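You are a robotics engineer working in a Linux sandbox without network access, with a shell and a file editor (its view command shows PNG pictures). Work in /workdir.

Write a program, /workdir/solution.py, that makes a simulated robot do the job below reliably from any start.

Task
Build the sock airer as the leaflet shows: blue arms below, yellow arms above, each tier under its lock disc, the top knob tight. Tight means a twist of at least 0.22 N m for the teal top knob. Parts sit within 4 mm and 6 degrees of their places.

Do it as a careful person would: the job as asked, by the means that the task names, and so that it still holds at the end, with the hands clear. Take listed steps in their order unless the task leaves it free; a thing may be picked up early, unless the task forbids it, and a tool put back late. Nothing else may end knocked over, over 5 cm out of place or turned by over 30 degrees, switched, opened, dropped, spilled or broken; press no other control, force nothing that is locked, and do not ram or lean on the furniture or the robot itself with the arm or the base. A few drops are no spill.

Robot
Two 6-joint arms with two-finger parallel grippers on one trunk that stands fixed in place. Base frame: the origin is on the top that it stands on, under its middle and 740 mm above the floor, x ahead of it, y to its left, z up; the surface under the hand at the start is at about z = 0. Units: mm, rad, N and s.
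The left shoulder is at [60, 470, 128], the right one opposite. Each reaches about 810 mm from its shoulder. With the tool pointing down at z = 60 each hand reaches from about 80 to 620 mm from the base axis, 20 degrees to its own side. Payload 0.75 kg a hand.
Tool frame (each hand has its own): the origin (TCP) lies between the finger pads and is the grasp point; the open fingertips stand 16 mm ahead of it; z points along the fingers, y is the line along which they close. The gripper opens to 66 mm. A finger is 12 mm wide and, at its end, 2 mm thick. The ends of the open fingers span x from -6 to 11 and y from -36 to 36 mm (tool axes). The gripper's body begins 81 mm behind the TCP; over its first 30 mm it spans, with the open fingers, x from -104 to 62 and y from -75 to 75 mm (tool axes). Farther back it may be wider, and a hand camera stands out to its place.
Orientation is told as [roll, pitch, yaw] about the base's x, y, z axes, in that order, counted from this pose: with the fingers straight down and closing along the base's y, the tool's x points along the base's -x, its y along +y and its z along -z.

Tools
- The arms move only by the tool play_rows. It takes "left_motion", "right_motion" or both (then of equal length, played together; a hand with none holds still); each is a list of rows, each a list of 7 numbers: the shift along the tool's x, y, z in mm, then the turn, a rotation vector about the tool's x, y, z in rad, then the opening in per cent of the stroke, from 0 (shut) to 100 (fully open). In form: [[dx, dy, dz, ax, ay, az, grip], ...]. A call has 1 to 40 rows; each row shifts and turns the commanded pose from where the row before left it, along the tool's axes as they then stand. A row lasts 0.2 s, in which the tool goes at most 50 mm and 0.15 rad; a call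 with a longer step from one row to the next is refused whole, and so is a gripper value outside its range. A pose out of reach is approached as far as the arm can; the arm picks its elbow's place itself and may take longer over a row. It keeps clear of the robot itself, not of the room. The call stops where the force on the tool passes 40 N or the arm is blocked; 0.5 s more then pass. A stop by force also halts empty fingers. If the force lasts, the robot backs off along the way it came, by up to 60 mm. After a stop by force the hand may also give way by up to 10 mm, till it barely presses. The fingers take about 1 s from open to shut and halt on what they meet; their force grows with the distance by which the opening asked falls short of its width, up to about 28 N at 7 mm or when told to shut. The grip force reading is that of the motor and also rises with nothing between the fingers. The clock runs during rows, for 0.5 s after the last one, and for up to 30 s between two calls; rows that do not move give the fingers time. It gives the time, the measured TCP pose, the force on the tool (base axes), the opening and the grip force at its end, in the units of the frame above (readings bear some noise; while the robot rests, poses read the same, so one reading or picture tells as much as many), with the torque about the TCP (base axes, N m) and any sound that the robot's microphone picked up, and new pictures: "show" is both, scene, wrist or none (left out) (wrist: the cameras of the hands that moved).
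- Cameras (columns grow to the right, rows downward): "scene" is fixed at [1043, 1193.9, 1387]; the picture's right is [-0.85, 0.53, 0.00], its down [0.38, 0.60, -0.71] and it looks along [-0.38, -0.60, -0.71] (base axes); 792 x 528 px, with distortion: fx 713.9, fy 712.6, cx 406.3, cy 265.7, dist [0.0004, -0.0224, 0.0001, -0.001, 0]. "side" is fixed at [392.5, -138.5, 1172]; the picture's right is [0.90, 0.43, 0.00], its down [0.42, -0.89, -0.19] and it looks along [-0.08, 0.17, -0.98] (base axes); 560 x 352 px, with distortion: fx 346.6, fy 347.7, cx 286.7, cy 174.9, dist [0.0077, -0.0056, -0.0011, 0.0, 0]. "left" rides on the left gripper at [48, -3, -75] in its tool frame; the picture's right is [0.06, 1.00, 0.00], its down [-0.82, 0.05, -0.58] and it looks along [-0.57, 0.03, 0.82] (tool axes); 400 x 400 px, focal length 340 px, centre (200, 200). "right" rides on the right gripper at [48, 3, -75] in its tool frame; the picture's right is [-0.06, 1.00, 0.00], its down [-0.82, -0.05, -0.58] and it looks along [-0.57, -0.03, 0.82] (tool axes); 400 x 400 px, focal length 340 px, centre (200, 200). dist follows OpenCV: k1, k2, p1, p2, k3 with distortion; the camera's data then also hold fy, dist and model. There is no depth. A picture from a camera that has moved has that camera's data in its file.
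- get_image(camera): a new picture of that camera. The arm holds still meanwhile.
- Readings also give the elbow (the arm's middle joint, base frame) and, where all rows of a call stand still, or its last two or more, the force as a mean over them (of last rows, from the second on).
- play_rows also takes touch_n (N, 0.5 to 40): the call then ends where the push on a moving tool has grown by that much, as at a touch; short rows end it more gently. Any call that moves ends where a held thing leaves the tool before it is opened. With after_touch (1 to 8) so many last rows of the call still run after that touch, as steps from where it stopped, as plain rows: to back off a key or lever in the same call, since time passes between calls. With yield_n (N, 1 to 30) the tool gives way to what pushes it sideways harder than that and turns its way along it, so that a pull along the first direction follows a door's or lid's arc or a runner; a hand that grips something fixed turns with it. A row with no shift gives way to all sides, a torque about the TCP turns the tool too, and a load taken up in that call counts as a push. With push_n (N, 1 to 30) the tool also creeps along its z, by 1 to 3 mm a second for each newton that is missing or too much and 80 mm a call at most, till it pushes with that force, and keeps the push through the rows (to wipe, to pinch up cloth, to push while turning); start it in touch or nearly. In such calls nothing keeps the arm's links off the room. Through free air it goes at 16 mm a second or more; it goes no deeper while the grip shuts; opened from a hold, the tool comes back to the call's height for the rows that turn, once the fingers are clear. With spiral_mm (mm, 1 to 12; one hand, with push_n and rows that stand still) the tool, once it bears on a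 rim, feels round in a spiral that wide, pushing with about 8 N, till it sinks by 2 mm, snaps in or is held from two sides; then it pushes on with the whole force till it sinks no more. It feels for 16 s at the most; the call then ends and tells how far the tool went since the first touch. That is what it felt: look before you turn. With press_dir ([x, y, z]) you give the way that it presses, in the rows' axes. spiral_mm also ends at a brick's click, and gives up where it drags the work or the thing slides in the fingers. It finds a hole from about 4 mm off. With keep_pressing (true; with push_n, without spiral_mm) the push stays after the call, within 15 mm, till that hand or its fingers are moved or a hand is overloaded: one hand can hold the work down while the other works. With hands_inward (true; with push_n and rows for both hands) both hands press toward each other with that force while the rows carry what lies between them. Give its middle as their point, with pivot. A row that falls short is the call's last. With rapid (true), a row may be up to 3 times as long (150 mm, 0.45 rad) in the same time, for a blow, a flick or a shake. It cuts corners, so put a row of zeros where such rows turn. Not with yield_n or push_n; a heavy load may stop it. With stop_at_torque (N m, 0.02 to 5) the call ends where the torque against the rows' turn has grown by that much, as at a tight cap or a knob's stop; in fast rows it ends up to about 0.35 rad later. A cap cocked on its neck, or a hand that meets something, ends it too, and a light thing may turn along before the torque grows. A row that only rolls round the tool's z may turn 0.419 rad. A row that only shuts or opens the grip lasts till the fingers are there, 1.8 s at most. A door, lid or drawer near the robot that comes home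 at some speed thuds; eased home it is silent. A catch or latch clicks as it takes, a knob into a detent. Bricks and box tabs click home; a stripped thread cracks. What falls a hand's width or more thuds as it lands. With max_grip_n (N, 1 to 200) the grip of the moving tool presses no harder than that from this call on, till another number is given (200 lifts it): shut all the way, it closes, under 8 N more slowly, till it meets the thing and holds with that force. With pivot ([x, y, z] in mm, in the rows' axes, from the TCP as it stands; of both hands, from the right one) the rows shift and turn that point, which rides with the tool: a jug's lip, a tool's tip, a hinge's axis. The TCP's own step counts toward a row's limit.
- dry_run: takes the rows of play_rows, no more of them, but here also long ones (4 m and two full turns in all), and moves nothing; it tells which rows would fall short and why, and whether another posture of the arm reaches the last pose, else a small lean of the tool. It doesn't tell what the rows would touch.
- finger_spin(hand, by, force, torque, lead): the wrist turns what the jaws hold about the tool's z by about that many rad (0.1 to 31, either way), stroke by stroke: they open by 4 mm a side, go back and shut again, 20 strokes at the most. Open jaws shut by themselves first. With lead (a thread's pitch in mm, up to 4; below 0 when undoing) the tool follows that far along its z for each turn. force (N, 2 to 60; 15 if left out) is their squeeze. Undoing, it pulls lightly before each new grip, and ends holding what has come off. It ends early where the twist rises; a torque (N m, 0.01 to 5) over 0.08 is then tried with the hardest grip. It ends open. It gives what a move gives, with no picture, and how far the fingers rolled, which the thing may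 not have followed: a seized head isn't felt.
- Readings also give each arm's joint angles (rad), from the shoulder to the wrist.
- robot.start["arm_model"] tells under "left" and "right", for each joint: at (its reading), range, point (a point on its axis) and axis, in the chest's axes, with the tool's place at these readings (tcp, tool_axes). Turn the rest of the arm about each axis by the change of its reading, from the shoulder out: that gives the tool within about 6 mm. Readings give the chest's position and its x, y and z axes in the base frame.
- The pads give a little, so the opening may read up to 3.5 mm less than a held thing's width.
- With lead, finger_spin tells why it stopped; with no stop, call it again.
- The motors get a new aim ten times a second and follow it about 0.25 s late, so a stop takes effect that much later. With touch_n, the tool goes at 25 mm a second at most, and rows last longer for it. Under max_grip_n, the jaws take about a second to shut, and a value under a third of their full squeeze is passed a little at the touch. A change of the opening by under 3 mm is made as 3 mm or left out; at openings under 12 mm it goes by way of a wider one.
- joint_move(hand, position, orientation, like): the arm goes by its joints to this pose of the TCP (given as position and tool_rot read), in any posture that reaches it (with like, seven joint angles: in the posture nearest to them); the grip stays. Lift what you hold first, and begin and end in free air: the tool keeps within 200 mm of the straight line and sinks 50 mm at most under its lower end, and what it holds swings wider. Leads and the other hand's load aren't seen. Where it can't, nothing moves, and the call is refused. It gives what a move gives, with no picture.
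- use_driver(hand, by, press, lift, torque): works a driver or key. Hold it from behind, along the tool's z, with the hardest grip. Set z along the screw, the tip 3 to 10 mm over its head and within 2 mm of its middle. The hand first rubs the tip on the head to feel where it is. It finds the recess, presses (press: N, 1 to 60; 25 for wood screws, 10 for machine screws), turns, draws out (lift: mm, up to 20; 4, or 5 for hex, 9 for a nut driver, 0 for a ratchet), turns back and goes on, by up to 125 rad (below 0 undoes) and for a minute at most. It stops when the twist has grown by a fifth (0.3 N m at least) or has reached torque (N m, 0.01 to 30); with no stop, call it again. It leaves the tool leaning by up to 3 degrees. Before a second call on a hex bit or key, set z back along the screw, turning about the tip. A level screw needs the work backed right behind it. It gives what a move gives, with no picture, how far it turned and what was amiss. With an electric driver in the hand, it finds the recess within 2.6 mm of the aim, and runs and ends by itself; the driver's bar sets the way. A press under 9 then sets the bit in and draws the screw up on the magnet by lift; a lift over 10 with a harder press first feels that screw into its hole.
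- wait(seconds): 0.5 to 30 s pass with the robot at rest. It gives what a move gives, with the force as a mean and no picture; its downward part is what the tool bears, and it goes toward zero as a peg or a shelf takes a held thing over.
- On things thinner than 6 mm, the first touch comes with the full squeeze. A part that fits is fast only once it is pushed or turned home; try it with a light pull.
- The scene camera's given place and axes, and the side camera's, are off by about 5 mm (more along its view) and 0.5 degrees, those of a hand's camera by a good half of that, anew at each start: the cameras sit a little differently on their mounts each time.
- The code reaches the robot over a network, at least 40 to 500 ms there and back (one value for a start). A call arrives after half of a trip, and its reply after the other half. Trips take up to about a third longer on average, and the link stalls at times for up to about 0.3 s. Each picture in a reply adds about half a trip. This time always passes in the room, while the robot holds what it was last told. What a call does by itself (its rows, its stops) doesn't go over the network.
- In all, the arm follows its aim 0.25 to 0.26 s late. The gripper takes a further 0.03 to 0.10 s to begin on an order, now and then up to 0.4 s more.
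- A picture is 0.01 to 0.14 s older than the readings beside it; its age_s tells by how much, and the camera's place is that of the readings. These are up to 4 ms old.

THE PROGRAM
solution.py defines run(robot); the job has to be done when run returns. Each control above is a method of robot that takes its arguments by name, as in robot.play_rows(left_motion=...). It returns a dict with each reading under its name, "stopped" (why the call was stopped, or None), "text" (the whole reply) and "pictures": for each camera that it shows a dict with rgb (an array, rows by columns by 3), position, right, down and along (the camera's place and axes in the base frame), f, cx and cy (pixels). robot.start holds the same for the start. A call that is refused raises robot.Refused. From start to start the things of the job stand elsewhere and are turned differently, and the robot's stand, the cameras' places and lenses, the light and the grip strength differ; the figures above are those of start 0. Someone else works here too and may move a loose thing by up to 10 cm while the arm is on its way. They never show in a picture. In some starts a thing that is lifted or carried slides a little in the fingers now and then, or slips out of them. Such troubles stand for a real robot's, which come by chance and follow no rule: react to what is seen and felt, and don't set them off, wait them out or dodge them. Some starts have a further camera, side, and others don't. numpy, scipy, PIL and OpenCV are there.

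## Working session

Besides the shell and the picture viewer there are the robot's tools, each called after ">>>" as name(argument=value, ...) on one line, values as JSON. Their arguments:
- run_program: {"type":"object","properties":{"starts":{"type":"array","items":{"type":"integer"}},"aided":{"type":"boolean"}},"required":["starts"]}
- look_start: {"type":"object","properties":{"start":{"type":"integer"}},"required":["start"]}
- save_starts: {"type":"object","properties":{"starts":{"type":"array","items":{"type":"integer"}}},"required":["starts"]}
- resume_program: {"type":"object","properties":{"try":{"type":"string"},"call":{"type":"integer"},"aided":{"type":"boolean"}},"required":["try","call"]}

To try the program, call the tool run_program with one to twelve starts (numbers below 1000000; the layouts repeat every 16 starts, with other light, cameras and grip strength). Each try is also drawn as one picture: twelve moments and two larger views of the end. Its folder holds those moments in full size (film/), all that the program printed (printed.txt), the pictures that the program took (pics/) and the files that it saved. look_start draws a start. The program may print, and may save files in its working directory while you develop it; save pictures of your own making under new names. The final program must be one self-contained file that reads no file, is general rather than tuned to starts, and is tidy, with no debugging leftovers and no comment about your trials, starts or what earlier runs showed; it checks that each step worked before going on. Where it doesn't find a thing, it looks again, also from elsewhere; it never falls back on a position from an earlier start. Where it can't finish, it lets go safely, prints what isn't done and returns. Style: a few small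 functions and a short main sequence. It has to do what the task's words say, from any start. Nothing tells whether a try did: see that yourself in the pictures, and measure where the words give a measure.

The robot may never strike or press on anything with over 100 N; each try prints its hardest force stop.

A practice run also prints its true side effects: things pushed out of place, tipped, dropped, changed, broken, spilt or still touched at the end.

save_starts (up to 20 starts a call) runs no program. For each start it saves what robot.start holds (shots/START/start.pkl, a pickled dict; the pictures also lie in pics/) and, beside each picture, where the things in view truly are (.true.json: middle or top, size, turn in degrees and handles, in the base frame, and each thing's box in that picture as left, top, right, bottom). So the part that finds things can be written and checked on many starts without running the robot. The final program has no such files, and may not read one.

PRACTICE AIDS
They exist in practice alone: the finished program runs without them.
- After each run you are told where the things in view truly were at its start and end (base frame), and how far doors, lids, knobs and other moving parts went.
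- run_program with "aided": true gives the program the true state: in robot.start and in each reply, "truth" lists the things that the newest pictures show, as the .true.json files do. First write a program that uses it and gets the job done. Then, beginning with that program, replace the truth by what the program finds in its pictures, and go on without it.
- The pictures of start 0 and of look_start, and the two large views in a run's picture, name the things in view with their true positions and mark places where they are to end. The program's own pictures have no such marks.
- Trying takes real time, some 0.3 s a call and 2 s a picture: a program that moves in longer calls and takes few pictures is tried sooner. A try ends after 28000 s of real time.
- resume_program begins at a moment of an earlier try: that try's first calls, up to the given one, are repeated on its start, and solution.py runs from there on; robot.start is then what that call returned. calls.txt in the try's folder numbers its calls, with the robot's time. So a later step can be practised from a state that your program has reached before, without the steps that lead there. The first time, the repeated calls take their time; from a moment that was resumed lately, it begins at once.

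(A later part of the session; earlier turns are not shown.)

>>> run_program(starts=[72,73,74,75,76,77,78,79,80,81,82,83], aided=true)

```text
start 72: the program ran to its end; ended at 1927 s after 895 calls; force stops 0; side effects: none; picture: runs/039_start72/film.png
truly, at the start (base frame, mm): airer foot middle [197.0, 31.0, 31.0], turned 87.0 degrees; teal drip dish middle [26.0, -220.0, 15.0], turned 94.0 degrees; long airer pole middle [13.0, 143.0, 111.0], turned 89.0 degrees; white hub middle [411.0, -113.0, 12.0], turned -56.0 degrees; long blue arm middle [406.0, -269.0, 33.0], turned 88.0 degrees; long blue arm middle [362.0, -267.0, 33.0], turned 88.0 degrees; long blue arm middle [318.0, -266.0, 33.0], turned 88.0 degrees; long blue arm middle [274.0, -264.0, 33.0], turned 88.0 degrees; long blue arm middle [230.0, -262.0, 33.0], turned 88.0 degrees; long blue arm middle [186.0, -261.0, 33.0], turned 88.0 degrees; grey lock disc middle [408.0, -7.0, 5.0], turned -43.0 degrees; short airer pole middle [14.0, 213.0, 88.0], turned 89.0 degrees; white hub middle [400.0, 112.0, 12.0], turned 144.0 degrees; short yellow arm middle [405.0, 320.0, 33.0], turned 87.0 degrees; short yellow arm middle [361.0, 322.0, 33.0], turned 87.0 degrees; short yellow arm middle [317.0, 324.0, 33.0], turned 87.0 degrees
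truly, at the end (base frame, mm): airer foot middle [179.0, 25.0, 31.0], turned 90.0 degrees; teal drip dish middle [179.0, 26.0, 37.0], turned -71.0 degrees; long airer pole middle [179.0, 26.0, 129.0], turned 150.0 degrees; white hub middle [179.0, 26.0, 292.0], turned -92.0 degrees; long blue arm middle [180.0, -59.0, 156.0], turned -90.0 degrees; long blue arm middle [106.0, -17.0, 156.0], turned -150.0 degrees; long blue arm middle [253.0, -16.0, 156.0], turned -30.0 degrees; long blue arm middle [105.0, 67.0, 156.0], turned 151.0 degrees; long blue arm middle [252.0, 68.0, 156.0], turned 30.0 degrees; long blue arm middle [178.0, 110.0, 156.0], turned 90.0 degrees; grey lock disc middle [179.0, 25.0, 321.0], turned 113.0 degrees; short airer pole middle [179.0, 25.0, 267.0], turned 29.0 degrees; white hub middle [179.0, 26.0, 161.0], turned -150.0 degrees; short yellow arm middle [233.0, 55.0, 289.0], turned 29.0 degrees; short yellow arm middle [124.0, -4.0, 289.0], turned -152.0 degrees; short yellow arm middle [232.0, -7.0, 289.0], turned -32.0 degrees
Trouble: lost hold of the short pole

start 73: the program ran to its end; ended at 2035 s after 900 calls; force stops 0; side effects: none; picture: runs/039_start73/film.png
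truly, at the start (base frame, mm): airer foot middle [185.0, 2.0, 31.0], turned 96.0 degrees; teal drip dish middle [19.0, -232.0, 15.0], turned -5.0 degrees; long airer pole middle [-82.0, 112.0, 111.0], turned 79.0 degrees; white hub middle [276.0, -175.0, 12.0], turned 141.0 degrees; long blue arm middle [395.0, -323.0, 33.0], turned 93.0 degrees; long blue arm middle [351.0, -325.0, 33.0], turned 93.0 degrees; long blue arm middle [307.0, -327.0, 33.0], turned 93.0 degrees; long blue arm middle [263.0, -329.0, 33.0], turned 93.0 degrees; long blue arm middle [219.0, -331.0, 33.0], turned 93.0 degrees; long blue arm middle [175.0, -333.0, 33.0], turned 93.0 degrees; grey lock disc middle [340.0, 35.0, 5.0], turned 0.0 degrees; short airer pole middle [-69.0, 181.0, 88.0], turned 79.0 degrees; white hub middle [360.0, -55.0, 12.0], turned 1.0 degrees; short yellow arm middle [347.0, 299.0, 33.0], turned 92.0 degrees; short yellow arm middle [303.0, 297.0, 33.0], turned 92.0 degrees; short yellow arm middle [259.0, 296.0, 33.0], turned 92.0 degrees
truly, at the end (base frame, mm): airer foot middle [185.0, 2.0, 31.0], turned 96.0 degrees; teal drip dish middle [186.0, 2.0, 37.0], turned -163.0 degrees; long airer pole middle [185.0, 2.0, 129.0], turned 37.0 degrees; white hub middle [185.0, 2.0, 292.0], turned -27.0 degrees; long blue arm middle [114.0, -44.0, 156.0], turned -147.0 degrees; long blue arm middle [260.0, -37.0, 156.0], turned -27.0 degrees; long blue arm middle [109.0, 41.0, 156.0], turned 153.0 degrees; long blue arm middle [256.0, 48.0, 156.0], turned 33.0 degrees; long blue arm middle [181.0, 87.0, 156.0], turned 93.0 degrees; long blue arm middle [189.0, -82.0, 156.0], turned -87.0 degrees; grey lock disc middle [185.0, 3.0, 191.0], turned -24.0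 degrees; short airer pole middle [185.0, 2.0, 267.0], turned 155.0 degrees; white hub middle [185.0, 2.0, 161.0], turned 33.0 degrees; short yellow arm middle [133.0, -32.0, 290.0], turned -147.0 degrees; short yellow arm middle [237.0, 36.0, 290.0], turned 33.0 degrees; short yellow arm middle [240.0, -26.0, 289.0], turned -27.0 degrees

start 74: the program ran to its end; ended at 2012 s after 936 calls; force stops 0; side effects: none; picture: runs/039_start74/film.png
truly, at the start (base frame, mm): airer foot middle [186.0, 79.0, 31.0], turned 95.0 degrees; teal drip dish middle [50.0, -187.0, 15.0], turned 96.0 degrees; long airer pole middle [0.0, 231.0, 111.0], turned 116.0 degrees; white hub middle [392.0, -124.0, 12.0], turned 70.0 degrees; long blue arm middle [432.0, -288.0, 33.0], turned 82.0 degrees; long blue arm middle [388.0, -282.0, 33.0], turned 82.0 degrees; long blue arm middle [344.0, -276.0, 33.0], turned 82.0 degrees; long blue arm middle [301.0, -270.0, 33.0], turned 82.0 degrees; long blue arm middle [257.0, -264.0, 33.0], turned 82.0 degrees; long blue arm middle [213.0, -258.0, 33.0], turned 82.0 degrees; grey lock disc middle [258.0, -130.0, 5.0], turned 176.0 degrees; short airer pole middle [-30.0, 294.0, 88.0], turned 116.0 degrees; white hub middle [432.0, 159.0, 12.0], turned 107.0 degrees; short yellow arm middle [374.0, 374.0, 33.0], turned 106.0 degrees; short yellow arm middle [332.0, 361.0, 33.0], turned 106.0 degrees; short yellow arm middle [290.0, 349.0, 33.0], turned 106.0 degrees
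truly, at the end (base frame, mm): airer foot middle [168.0, 18.0, 31.0], turned 88.0 degrees; teal drip dish middle [168.0, 19.0, 37.0], turned -40.0 degrees; long airer pole middle [168.0, 18.0, 129.0], turned 150.0 degrees; white hub middle [168.0, 18.0, 161.0], turned 29.0 degrees; long blue arm middle [167.0, -67.0, 156.0], turned -91.0 degrees; long blue arm middle [94.0, -23.0, 156.0], turned -151.0 degrees; long blue arm middle [241.0, -25.0, 156.0], turned -31.0 degrees; long blue arm middle [95.0, 61.0, 156.0], turned 149.0 degrees; long blue arm middle [242.0, 60.0, 156.0], turned 29.0 degrees; long blue arm middle [169.0, 103.0, 156.0], turned 89.0 degrees; grey lock disc middle [169.0, 18.0, 190.0], turned -39.0 degrees; short airer pole middle [168.0, 18.0, 267.0], turned -152.0 degrees; white hub middle [168.0, 18.0, 292.0], turned 147.0 degrees; short yellow arm middle [116.0, 52.0, 288.0], turned 147.0 degrees; short yellow arm middle [164.0, -43.0, 288.0], turned -93.0 degrees; short yellow arm middle [224.0, 46.0, 289.0], turned 26.0 degrees

start 75: the program ran to its end; ended at 1846 s after 852 calls; force stops 0; side effects: none; picture: runs/039_start75/film.png
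truly, at the start (base frame, mm): airer foot middle [229.0, 24.0, 31.0], turned 93.0 degrees; teal drip dish middle [46.0, -206.0, 15.0], turned 82.0 degrees; long airer pole middle [40.0, 185.0, 111.0], turned 74.0 degrees; white hub middle [411.0, 187.0, 12.0], turned 111.0 degrees; long blue arm middle [423.0, -241.0, 33.0], turned 102.0 degrees; long blue arm middle [380.0, -250.0, 33.0], turned 102.0 degrees; long blue arm middle [337.0, -259.0, 33.0], turned 102.0 degrees; long blue arm middle [294.0, -268.0, 33.0], turned 102.0 degrees; long blue arm middle [250.0, -277.0, 33.0], turned 102.0 degrees; long blue arm middle [207.0, -286.0, 33.0], turned 102.0 degrees; grey lock disc middle [401.0, -54.0, 5.0], turned -146.0 degrees; short airer pole middle [60.0, 252.0, 88.0], turned 74.0 degrees; white hub middle [419.0, 50.0, 12.0], turned 85.0 degrees; short yellow arm middle [404.0, 310.0, 33.0], turned 92.0 degrees; short yellow arm middle [360.0, 308.0, 33.0], turned 92.0 degrees; short yellow arm middle [316.0, 307.0, 33.0], turned 92.0 degrees
truly, at the end (base frame, mm): airer foot middle [173.0, 48.0, 31.0], turned 89.0 degrees; teal drip dish middle [174.0, 48.0, 37.0], turned -100.0 degrees; long airer pole middle [173.0, 48.0, 129.0], turned 85.0 degrees; white hub middle [173.0, 48.0, 292.0], turned -37.0 degrees; long blue arm middle [165.0, -36.0, 156.0], turned -96.0 degrees; long blue arm middle [96.0, 13.0, 156.0], turned -156.0 degrees; long blue arm middle [242.0, -2.0, 156.0], turned -36.0 degrees; long blue arm middle [105.0, 97.0, 156.0], turned 144.0 degrees; long blue arm middle [182.0, 132.0, 156.0], turned 84.0 degrees; long blue arm middle [251.0, 82.0, 156.0], turned 24.0 degrees; grey lock disc middle [172.0, 47.0, 321.0], turned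 -96.0 degrees; short airer pole middle [173.0, 48.0, 267.0], turned -36.0 degrees; white hub middle [173.0, 48.0, 161.0], turned -36.0 degrees; short yellow arm middle [116.0, 23.0, 289.0], turned -157.0 degrees; short yellow arm middle [223.0, 11.0, 289.0], turned -37.0 degrees; short yellow arm middle [181.0, 109.0, 289.0], turned 83.0 degrees

start 76: the program ran to its end; ended at 1753 s after 887 calls; force stops 0; side effects: none; picture: runs/039_start76/film.png
truly, at the start (base frame, mm): airer foot middle [198.0, -8.0, 31.0], turned 77.0 degrees; teal drip dish middle [23.0, -256.0, 15.0], turned 92.0 degrees; long airer pole middle [106.0, 208.0, 111.0], turned 112.0 degrees; white hub middle [353.0, -86.0, 12.0], turned -86.0 degrees; long blue arm middle [427.0, -307.0, 33.0], turned 86.0 degrees; long blue arm middle [383.0, -304.0, 33.0], turned 86.0 degrees; long blue arm middle [339.0, -301.0, 33.0], turned 86.0 degrees; long blue arm middle [295.0, -298.0, 33.0], turned 86.0 degrees; long blue arm middle [251.0, -295.0, 33.0], turned 86.0 degrees; long blue arm middle [208.0, -292.0, 33.0], turned 86.0 degrees; grey lock disc middle [282.0, 149.0, 5.0], turned -92.0 degrees; short airer pole middle [80.0, 272.0, 88.0], turned 112.0 degrees; white hub middle [401.0, 102.0, 12.0], turned -145.0 degrees; short yellow arm middle [417.0, 259.0, 33.0], turned 86.0 degrees; short yellow arm middle [373.0, 262.0, 33.0], turned 86.0 degrees; short yellow arm middle [329.0, 265.0, 33.0], turned 86.0 degrees
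truly, at the end (base frame, mm): airer foot middle [186.0, 19.0, 31.0], turned 88.0 degrees; teal drip dish middle [187.0, 19.0, 37.0], turned -165.0 degrees; long airer pole middle [186.0, 19.0, 129.0], turned 29.0 degrees; white hub middle [186.0, 19.0, 161.0], turned -152.0 degrees; long blue arm middle [183.0, -66.0, 156.0], turned -92.0 degrees; long blue arm middle [111.0, -21.0, 156.0], turned -152.0 degrees; long blue arm middle [258.0, -27.0, 156.0], turned -32.0 degrees; long blue arm middle [115.0, 64.0, 156.0], turned 148.0 degrees; long blue arm middle [262.0, 58.0, 156.0], turned 28.0 degrees; long blue arm middle [190.0, 104.0, 156.0], turned 88.0 degrees; grey lock disc middle [187.0, 19.0, 190.0], turned -176.0 degrees; short airer pole middle [186.0, 19.0, 267.0], turned 148.0 degrees; white hub middle [186.0, 19.0, 292.0], turned 29.0 degrees; short yellow arm middle [132.0, -11.0, 289.0], turned -151.0 degrees; short yellow arm middle [239.0, -14.0, 289.0], turned -31.0 degrees; short yellow arm middle [185.0, -43.0, 289.0], turned -91.0 degrees
Trouble: the knob has not stayed on its seat

start 77: the program ran to its end; ended at 2048 s after 865 calls; force stops 0; side effects: none; picture: runs/039_start77/film.png
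truly, at the start (base frame, mm): airer foot middle [216.0, 84.0, 31.0], turned 89.0 degrees; teal drip dish middle [56.0, -196.0, 15.0], turned 94.0 degrees; long airer pole middle [3.0, 232.0, 111.0], turned 103.0 degrees; white hub middle [334.0, -153.0, 12.0], turned -94.0 degrees; long blue arm middle [445.0, -285.0, 33.0], turned 92.0 degrees; long blue arm middle [401.0, -287.0, 33.0], turned 92.0 degrees; long blue arm middle [357.0, -288.0, 33.0], turned 92.0 degrees; long blue arm middle [313.0, -290.0, 33.0], turned 92.0 degrees; long blue arm middle [269.0, -291.0, 33.0], turned 92.0 degrees; long blue arm middle [225.0, -293.0, 33.0], turned 92.0 degrees; grey lock disc middle [229.0, -67.0, 5.0], turned 9.0 degrees; short airer pole middle [-13.0, 301.0, 88.0], turned 103.0 degrees; white hub middle [387.0, -13.0, 12.0], turned 58.0 degrees; short yellow arm middle [388.0, 234.0, 33.0], turned 86.0 degrees; short yellow arm middle [344.0, 237.0, 33.0], turned 86.0 degrees; short yellow arm middle [300.0, 240.0, 33.0], turned 86.0 degrees
truly, at the end (base frame, mm): airer foot middle [167.0, 19.0, 31.0], turned 92.0 degrees; teal drip dish middle [167.0, 19.0, 37.0], turned -41.0 degrees; long airer pole middle [167.0, 19.0, 129.0], turned 32.0 degrees; white hub middle [167.0, 19.0, 292.0], turned 30.0 degrees; long blue arm middle [169.0, -66.0, 156.0], turned -89.0 degrees; long blue arm middle [95.0, -25.0, 156.0], turned -149.0 degrees; long blue arm middle [241.0, -22.0, 156.0], turned -29.0 degrees; long blue arm middle [93.0, 60.0, 156.0], turned 151.0 degrees; long blue arm middle [240.0, 63.0, 156.0], turned 31.0 degrees; long blue arm middle [166.0, 104.0, 156.0], turned 91.0 degrees; grey lock disc middle [167.0, 19.0, 191.0], turned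 98.0 degrees; short airer pole middle [167.0, 19.0, 267.0], turned 150.0 degrees; white hub middle [167.0, 19.0, 161.0], turned 91.0 degrees; short yellow arm middle [113.0, -12.0, 290.0], turned -150.0 degrees; short yellow arm middle [221.0, -12.0, 290.0], turned -30.0 degrees; short yellow arm middle [221.0, 50.0, 289.0], turned 30.0 degrees
Trouble: the lock disc is not where it was

start 78: the program ran to its end; ended at 1799 s after 816 calls; force stops 0; side effects: none; picture: runs/039_start78/film.png
truly, at the start (base frame, mm): airer foot middle [220.0, -50.0, 31.0], turned 90.0 degrees; teal drip dish middle [34.0, -264.0, 15.0], turned -90.0 degrees; long airer pole middle [41.0, 182.0, 111.0], turned 113.0 degrees; white hub middle [367.0, -127.0, 12.0], turned 178.0 degrees; long blue arm middle [435.0, -268.0, 33.0], turned 102.0 degrees; long blue arm middle [392.0, -277.0, 33.0], turned 102.0 degrees; long blue arm middle [349.0, -285.0, 33.0], turned 102.0 degrees; long blue arm middle [306.0, -294.0, 33.0], turned 102.0 degrees; long blue arm middle [263.0, -303.0, 33.0], turned 102.0 degrees; long blue arm middle [220.0, -312.0, 33.0], turned 102.0 degrees; grey lock disc middle [241.0, 100.0, 5.0], turned -126.0 degrees; short airer pole middle [13.0, 246.0, 88.0], turned 113.0 degrees; white hub middle [453.0, 6.0, 12.0], turned -159.0 degrees; short yellow arm middle [348.0, 199.0, 33.0], turned 59.0 degrees; short yellow arm middle [310.0, 221.0, 33.0], turned 59.0 degrees; short yellow arm middle [272.0, 243.0, 33.0], turned 59.0 degrees
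truly, at the end (base frame, mm): airer foot middle [184.0, 17.0, 31.0], turned 90.0 degrees; teal drip dish middle [184.0, 17.0, 37.0], turned 104.0 degrees; long airer pole middle [183.0, 17.0, 129.0], turned 29.0 degrees; white hub middle [184.0, 17.0, 161.0], turned 88.0 degrees; long blue arm middle [181.0, -67.0, 156.0], turned -92.0 degrees; long blue arm middle [109.0, -22.0, 156.0], turned -152.0 degrees; long blue arm middle [255.0, -28.0, 156.0], turned -32.0 degrees; long blue arm middle [112.0, 62.0, 156.0], turned 148.0 degrees; long blue arm middle [186.0, 102.0, 156.0], turned 88.0 degrees; long blue arm middle [259.0, 57.0, 156.0], turned 28.0 degrees; grey lock disc middle [184.0, 17.0, 190.0], turned 6.0 degrees; short airer pole middle [183.0, 17.0, 267.0], turned 29.0 degrees; white hub middle [184.0, 17.0, 292.0], turned -91.0 degrees; short yellow arm middle [238.0, 47.0, 289.0], turned 29.0 degrees; short yellow arm middle [182.0, -45.0, 289.0], turned -91.0 degrees; short yellow arm middle [130.0, 49.0, 289.0], turned 149.0 degrees
Trouble: the blue arm has not stayed on its seat

start 79: the program ran to its end; ended at 1766 s after 853 calls; force stops 0; side effects: none; picture: runs/039_start79/film.png
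truly, at the start (base frame, mm): airer foot middle [184.0, 75.0, 31.0], turned 93.0 degrees; teal drip dish middle [62.0, -250.0, 15.0], turned 86.0 degrees; long airer pole middle [-2.0, 226.0, 111.0], turned 97.0 degrees; white hub middle [309.0, -110.0, 12.0], turned -90.0 degrees; long blue arm middle [453.0, -289.0, 33.0], turned 90.0 degrees; long blue arm middle [409.0, -290.0, 33.0], turned 90.0 degrees; long blue arm middle [365.0, -290.0, 33.0], turned 90.0 degrees; long blue arm middle [321.0, -290.0, 33.0], turned 90.0 degrees; long blue arm middle [277.0, -290.0, 33.0], turned 90.0 degrees; long blue arm middle [233.0, -291.0, 33.0], turned 90.0 degrees; grey lock disc middle [409.0, 196.0, 5.0], turned -140.0 degrees; short airer pole middle [-10.0, 295.0, 88.0], turned 97.0 degrees; white hub middle [356.0, 82.0, 12.0], turned -85.0 degrees; short yellow arm middle [453.0, 358.0, 33.0], turned 87.0 degrees; short yellow arm middle [409.0, 360.0, 33.0], turned 87.0 degrees; short yellow arm middle [365.0, 362.0, 33.0], turned 87.0 degrees
truly, at the end (base frame, mm): airer foot middle [172.0, 20.0, 31.0], turned 90.0 degrees; teal drip dish middle [172.0, 19.0, 37.0], turned -65.0 degrees; long airer pole middle [172.0, 20.0, 129.0], turned 31.0 degrees; white hub middle [172.0, 20.0, 161.0], turned -28.0 degrees; long blue arm middle [175.0, -65.0, 156.0], turned -88.0 degrees; long blue arm middle [100.0, -25.0, 156.0], turned -148.0 degrees; long blue arm middle [247.0, -20.0, 156.0], turned -28.0 degrees; long blue arm middle [97.0, 59.0, 156.0], turned 152.0 degrees; long blue arm middle [244.0, 64.0, 156.0], turned 32.0 degrees; long blue arm middle [169.0, 104.0, 156.0], turned 92.0 degrees; grey lock disc middle [172.0, 18.0, 321.0], turned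 -61.0 degrees; short airer pole middle [172.0, 20.0, 267.0], turned 150.0 degrees; white hub middle [172.0, 20.0, 292.0], turned -31.0 degrees; short yellow arm middle [173.0, 81.0, 289.0], turned 90.0 degrees; short yellow arm middle [119.0, 51.0, 289.0], turned 149.0 degrees; short yellow arm middle [226.0, 50.0, 290.0], turned 30.0 degrees
Trouble: the blue arm has slipped out

start 80: the program ran to its end; ended at 2057 s after 1011 calls; force stops 0; side effects: none; picture: runs/039_start80/film.png
truly, at the start (base frame, mm): airer foot middle [220.0, 150.0, 31.0], turned 90.0 degrees; teal drip dish middle [47.0, -190.0, 15.0], turned -97.0 degrees; long airer pole middle [8.0, 246.0, 111.0], turned 113.0 degrees; white hub middle [310.0, -6.0, 12.0], turned 55.0 degrees; long blue arm middle [416.0, -188.0, 33.0], turned 84.0 degrees; long blue arm middle [373.0, -183.0, 33.0], turned 84.0 degrees; long blue arm middle [329.0, -179.0, 33.0], turned 84.0 degrees; long blue arm middle [285.0, -174.0, 33.0], turned 84.0 degrees; long blue arm middle [242.0, -169.0, 33.0], turned 84.0 degrees; long blue arm middle [198.0, -164.0, 33.0], turned 84.0 degrees; grey lock disc middle [147.0, 331.0, 5.0], turned -111.0 degrees; short airer pole middle [-20.0, 311.0, 88.0], turned 113.0 degrees; white hub middle [455.0, 133.0, 12.0], turned -144.0 degrees; short yellow arm middle [431.0, 411.0, 33.0], turned 88.0 degrees; short yellow arm middle [388.0, 413.0, 33.0], turned 88.0 degrees; short yellow arm middle [344.0, 415.0, 33.0], turned 88.0 degrees
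truly, at the end (base frame, mm): airer foot middle [190.0, 59.0, 31.0], turned 91.0 degrees; teal drip dish middle [190.0, 59.0, 37.0], turned -21.0 degrees; long airer pole middle [190.0, 59.0, 129.0], turned 149.0 degrees; white hub middle [190.0, 59.0, 161.0], turned 149.0 degrees; long blue arm middle [188.0, -26.0, 156.0], turned -91.0 degrees; long blue arm middle [116.0, 18.0, 155.0], turned -151.0 degrees; long blue arm middle [263.0, 15.0, 156.0], turned -31.0 degrees; long blue arm middle [117.0, 102.0, 156.0], turned 149.0 degrees; long blue arm middle [264.0, 100.0, 156.0], turned 29.0 degrees; long blue arm middle [191.0, 144.0, 156.0], turned 89.0 degrees; grey lock disc middle [190.0, 59.0, 190.0], turned 81.0 degrees; short airer pole middle [190.0, 59.0, 267.0], turned -152.0 degrees; white hub middle [191.0, 59.0, 292.0], turned -93.0 degrees; short yellow arm middle [194.0, 121.0, 289.0], turned 87.0 degrees; short yellow arm middle [138.0, 93.0, 290.0], turned 147.0 degrees; short yellow arm middle [246.0, 87.0, 289.0], turned 27.0 degrees
Trouble: the short pole does not go in

start 81: the program ran to its end; ended at 1872 s after 799 calls; force stops 0; side effects: none; picture: runs/039_start81/film.png
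truly, at the start (base frame, mm): airer foot middle [179.0, 46.0, 31.0], turned 78.0 degrees; teal drip dish middle [19.0, -203.0, 15.0], turned 94.0 degrees; long airer pole middle [6.0, 212.0, 111.0], turned 58.0 degrees; white hub middle [396.0, 1.0, 12.0], turned 166.0 degrees; long blue arm middle [416.0, -313.0, 33.0], turned 82.0 degrees; long blue arm middle [373.0, -307.0, 33.0], turned 82.0 degrees; long blue arm middle [329.0, -301.0, 33.0], turned 82.0 degrees; long blue arm middle [285.0, -295.0, 33.0], turned 82.0 degrees; long blue arm middle [242.0, -289.0, 33.0], turned 82.0 degrees; long blue arm middle [198.0, -283.0, 33.0], turned 82.0 degrees; grey lock disc middle [157.0, 233.0, 5.0], turned 23.0 degrees; short airer pole middle [43.0, 272.0, 88.0], turned 58.0 degrees; white hub middle [385.0, 109.0, 12.0], turned 62.0 degrees; short yellow arm middle [446.0, 337.0, 33.0], turned 92.0 degrees; short yellow arm middle [402.0, 335.0, 33.0], turned 92.0 degrees; short yellow arm middle [358.0, 334.0, 33.0], turned 92.0 degrees
truly, at the end (base frame, mm): airer foot middle [175.0, 21.0, 31.0], turned 89.0 degrees; teal drip dish middle [175.0, 20.0, 37.0], turned -178.0 degrees; long airer pole middle [175.0, 21.0, 129.0], turned 90.0 degrees; white hub middle [176.0, 21.0, 161.0], turned 149.0 degrees; long blue arm middle [174.0, -64.0, 156.0], turned -91.0 degrees; long blue arm middle [102.0, -21.0, 156.0], turned -151.0 degrees; long blue arm middle [248.0, -23.0, 156.0], turned -31.0 degrees; long blue arm middle [103.0, 64.0, 156.0], turned 149.0 degrees; long blue arm middle [249.0, 62.0, 156.0], turned 29.0 degrees; long blue arm middle [177.0, 105.0, 156.0], turned 89.0 degrees; grey lock disc middle [175.0, 20.0, 190.0], turned 170.0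 degrees; short airer pole middle [175.0, 21.0, 267.0], turned -32.0 degrees; white hub middle [175.0, 21.0, 292.0], turned -156.0 degrees; short yellow arm middle [182.0, 82.0, 289.0], turned 84.0 degrees; short yellow arm middle [125.0, 57.0, 289.0], turned 144.0 degrees; short yellow arm middle [232.0, 46.0, 289.0], turned 24.0 degrees
Trouble: the lock disc is not where it was

start 82: the program ran to its end; ended at 4003 s after 1513 calls; force stops 0; side effects: none; picture: runs/039_start82/film.png
truly, at the start (base frame, mm): airer foot middle [176.0, 24.0, 31.0], turned 177.0 degrees; teal drip dish middle [81.0, -254.0, 15.0], turned 86.0 degrees; long airer pole middle [79.0, 231.0, 111.0], turned 106.0 degrees; white hub middle [452.0, -123.0, 12.0], turned -20.0 degrees; long blue arm middle [467.0, -346.0, 33.0], turned 82.0 degrees; long blue arm middle [424.0, -340.0, 33.0], turned 82.0 degrees; long blue arm middle [380.0, -335.0, 33.0], turned 82.0 degrees; long blue arm middle [337.0, -329.0, 33.0], turned 82.0 degrees; long blue arm middle [293.0, -323.0, 33.0], turned 82.0 degrees; long blue arm middle [249.0, -317.0, 33.0], turned 82.0 degrees; grey lock disc middle [264.0, -171.0, 5.0], turned 141.0 degrees; short airer pole middle [59.0, 298.0, 88.0], turned 106.0 degrees; white hub middle [490.0, 13.0, 12.0], turned 8.0 degrees; short yellow arm middle [437.0, 361.0, 33.0], turned 117.0 degrees; short yellow arm middle [398.0, 341.0, 33.0], turned 117.0 degrees; short yellow arm middle [358.0, 321.0, 33.0], turned 117.0 degrees
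truly, at the end (base frame, mm): airer foot middle [176.0, 24.0, 31.0], turned 176.0 degrees; teal drip dish middle [176.0, 23.0, 37.0], turned -54.0 degrees; long airer pole middle [176.0, 24.0, 129.0], turned 116.0 degrees; white hub middle [176.0, 24.0, 161.0], turned -64.0 degrees; long blue arm middle [129.0, -46.0, 156.0], turned -124.0 degrees; long blue arm middle [213.0, -52.0, 156.0], turned -64.0 degrees; long blue arm middle [91.0, 30.0, 156.0], turned 176.0 degrees; long blue arm middle [260.0, 18.0, 156.0], turned -4.0 degrees; long blue arm middle [139.0, 100.0, 156.0], turned 116.0 degrees; long blue arm middle [223.0, 94.0, 156.0], turned 56.0 degrees; grey lock disc middle [176.0, 23.0, 190.0], turned 123.0 degrees; short airer pole middle [176.0, 24.0, 267.0], turned -126.0 degrees; white hub middle [176.0, 24.0, 292.0], turned -5.0 degrees; short yellow arm middle [212.0, 75.0, 289.0], turned 55.0 degrees; short yellow arm middle [203.0, -32.0, 289.0], turned -65.0 degrees; short yellow arm middle [238.0, 19.0, 289.0], turned -5.0 degrees
Trouble: the blue arm has slipped out
Trouble: the blue arm has slipped out
Trouble: the blue arm is not where it was put
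Trouble: the blue arm is not where it was put
Trouble: the fingers missed the blue arm
Trouble: the blue arm is not where it was
Trouble: the yellow arm has slipped out
Trouble: the yellow arm is not where it was
Trouble: the yellow arm is not where it was
Trouble: the yellow arm is not where it was
Trouble: the fingers missed the yellow arm
Trouble: the fingers do not get to the yellow arm
Trouble: the yellow arm is not where it was
Trouble: cannot find the yellow arm

start 83: the program ran to its end; ended at 2301 s after 948 calls; force stops 0; side effects: none; picture: runs/039_start83/film.png
truly, at the start (base frame, mm): airer foot middle [222.0, 2.0, 31.0], turned 180.0 degrees; teal drip dish middle [-1.0, -184.0, 15.0], turned 82.0 degrees; long airer pole middle [-16.0, 110.0, 111.0], turned 75.0 degrees; white hub middle [375.0, -44.0, 12.0], turned 153.0 degrees; long blue arm middle [380.0, -209.0, 33.0], turned 112.0 degrees; long blue arm middle [340.0, -225.0, 33.0], turned 112.0 degrees; long blue arm middle [299.0, -242.0, 33.0], turned 112.0 degrees; long blue arm middle [258.0, -258.0, 33.0], turned 112.0 degrees; long blue arm middle [217.0, -274.0, 33.0], turned 112.0 degrees; long blue arm middle [176.0, -290.0, 33.0], turned 112.0 degrees; grey lock disc middle [365.0, 53.0, 5.0], turned 77.0 degrees; short airer pole middle [2.0, 178.0, 88.0], turned 75.0 degrees; white hub middle [378.0, 151.0, 12.0], turned 62.0 degrees; short yellow arm middle [318.0, 358.0, 33.0], turned 107.0 degrees; short yellow arm middle [275.0, 345.0, 33.0], turned 107.0 degrees; short yellow arm middle [233.0, 333.0, 33.0], turned 107.0 degrees
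truly, at the end (base frame, mm): airer foot middle [165.0, 17.0, 31.0], turned 150.0 degrees; teal drip dish middle [166.0, 17.0, 37.0], turned -4.0 degrees; long airer pole middle [165.0, 17.0, 129.0], turned 90.0 degrees; white hub middle [165.0, 17.0, 161.0], turned -90.0 degrees; long blue arm middle [91.0, -25.0, 156.0], turned -150.0 degrees; long blue arm middle [91.0, 60.0, 156.0], turned 150.0 degrees; long blue arm middle [165.0, 102.0, 156.0], turned 90.0 degrees; long blue arm middle [238.0, 59.0, 156.0], turned 30.0 degrees; long blue arm middle [238.0, -26.0, 156.0], turned -30.0 degrees; long blue arm middle [164.0, -68.0, 156.0], turned -90.0 degrees; grey lock disc middle [166.0, 16.0, 321.0], turned 53.0 degrees; short airer pole middle [165.0, 17.0, 267.0], turned 89.0 degrees; white hub middle [165.0, 17.0, 292.0], turned -32.0 degrees; short yellow arm middle [162.0, -45.0, 290.0], turned -92.0 degrees; short yellow arm middle [220.0, 46.0, 290.0], turned 28.0 degrees; short yellow arm middle [110.0, -12.0, 290.0], turned -152.0 degrees
```

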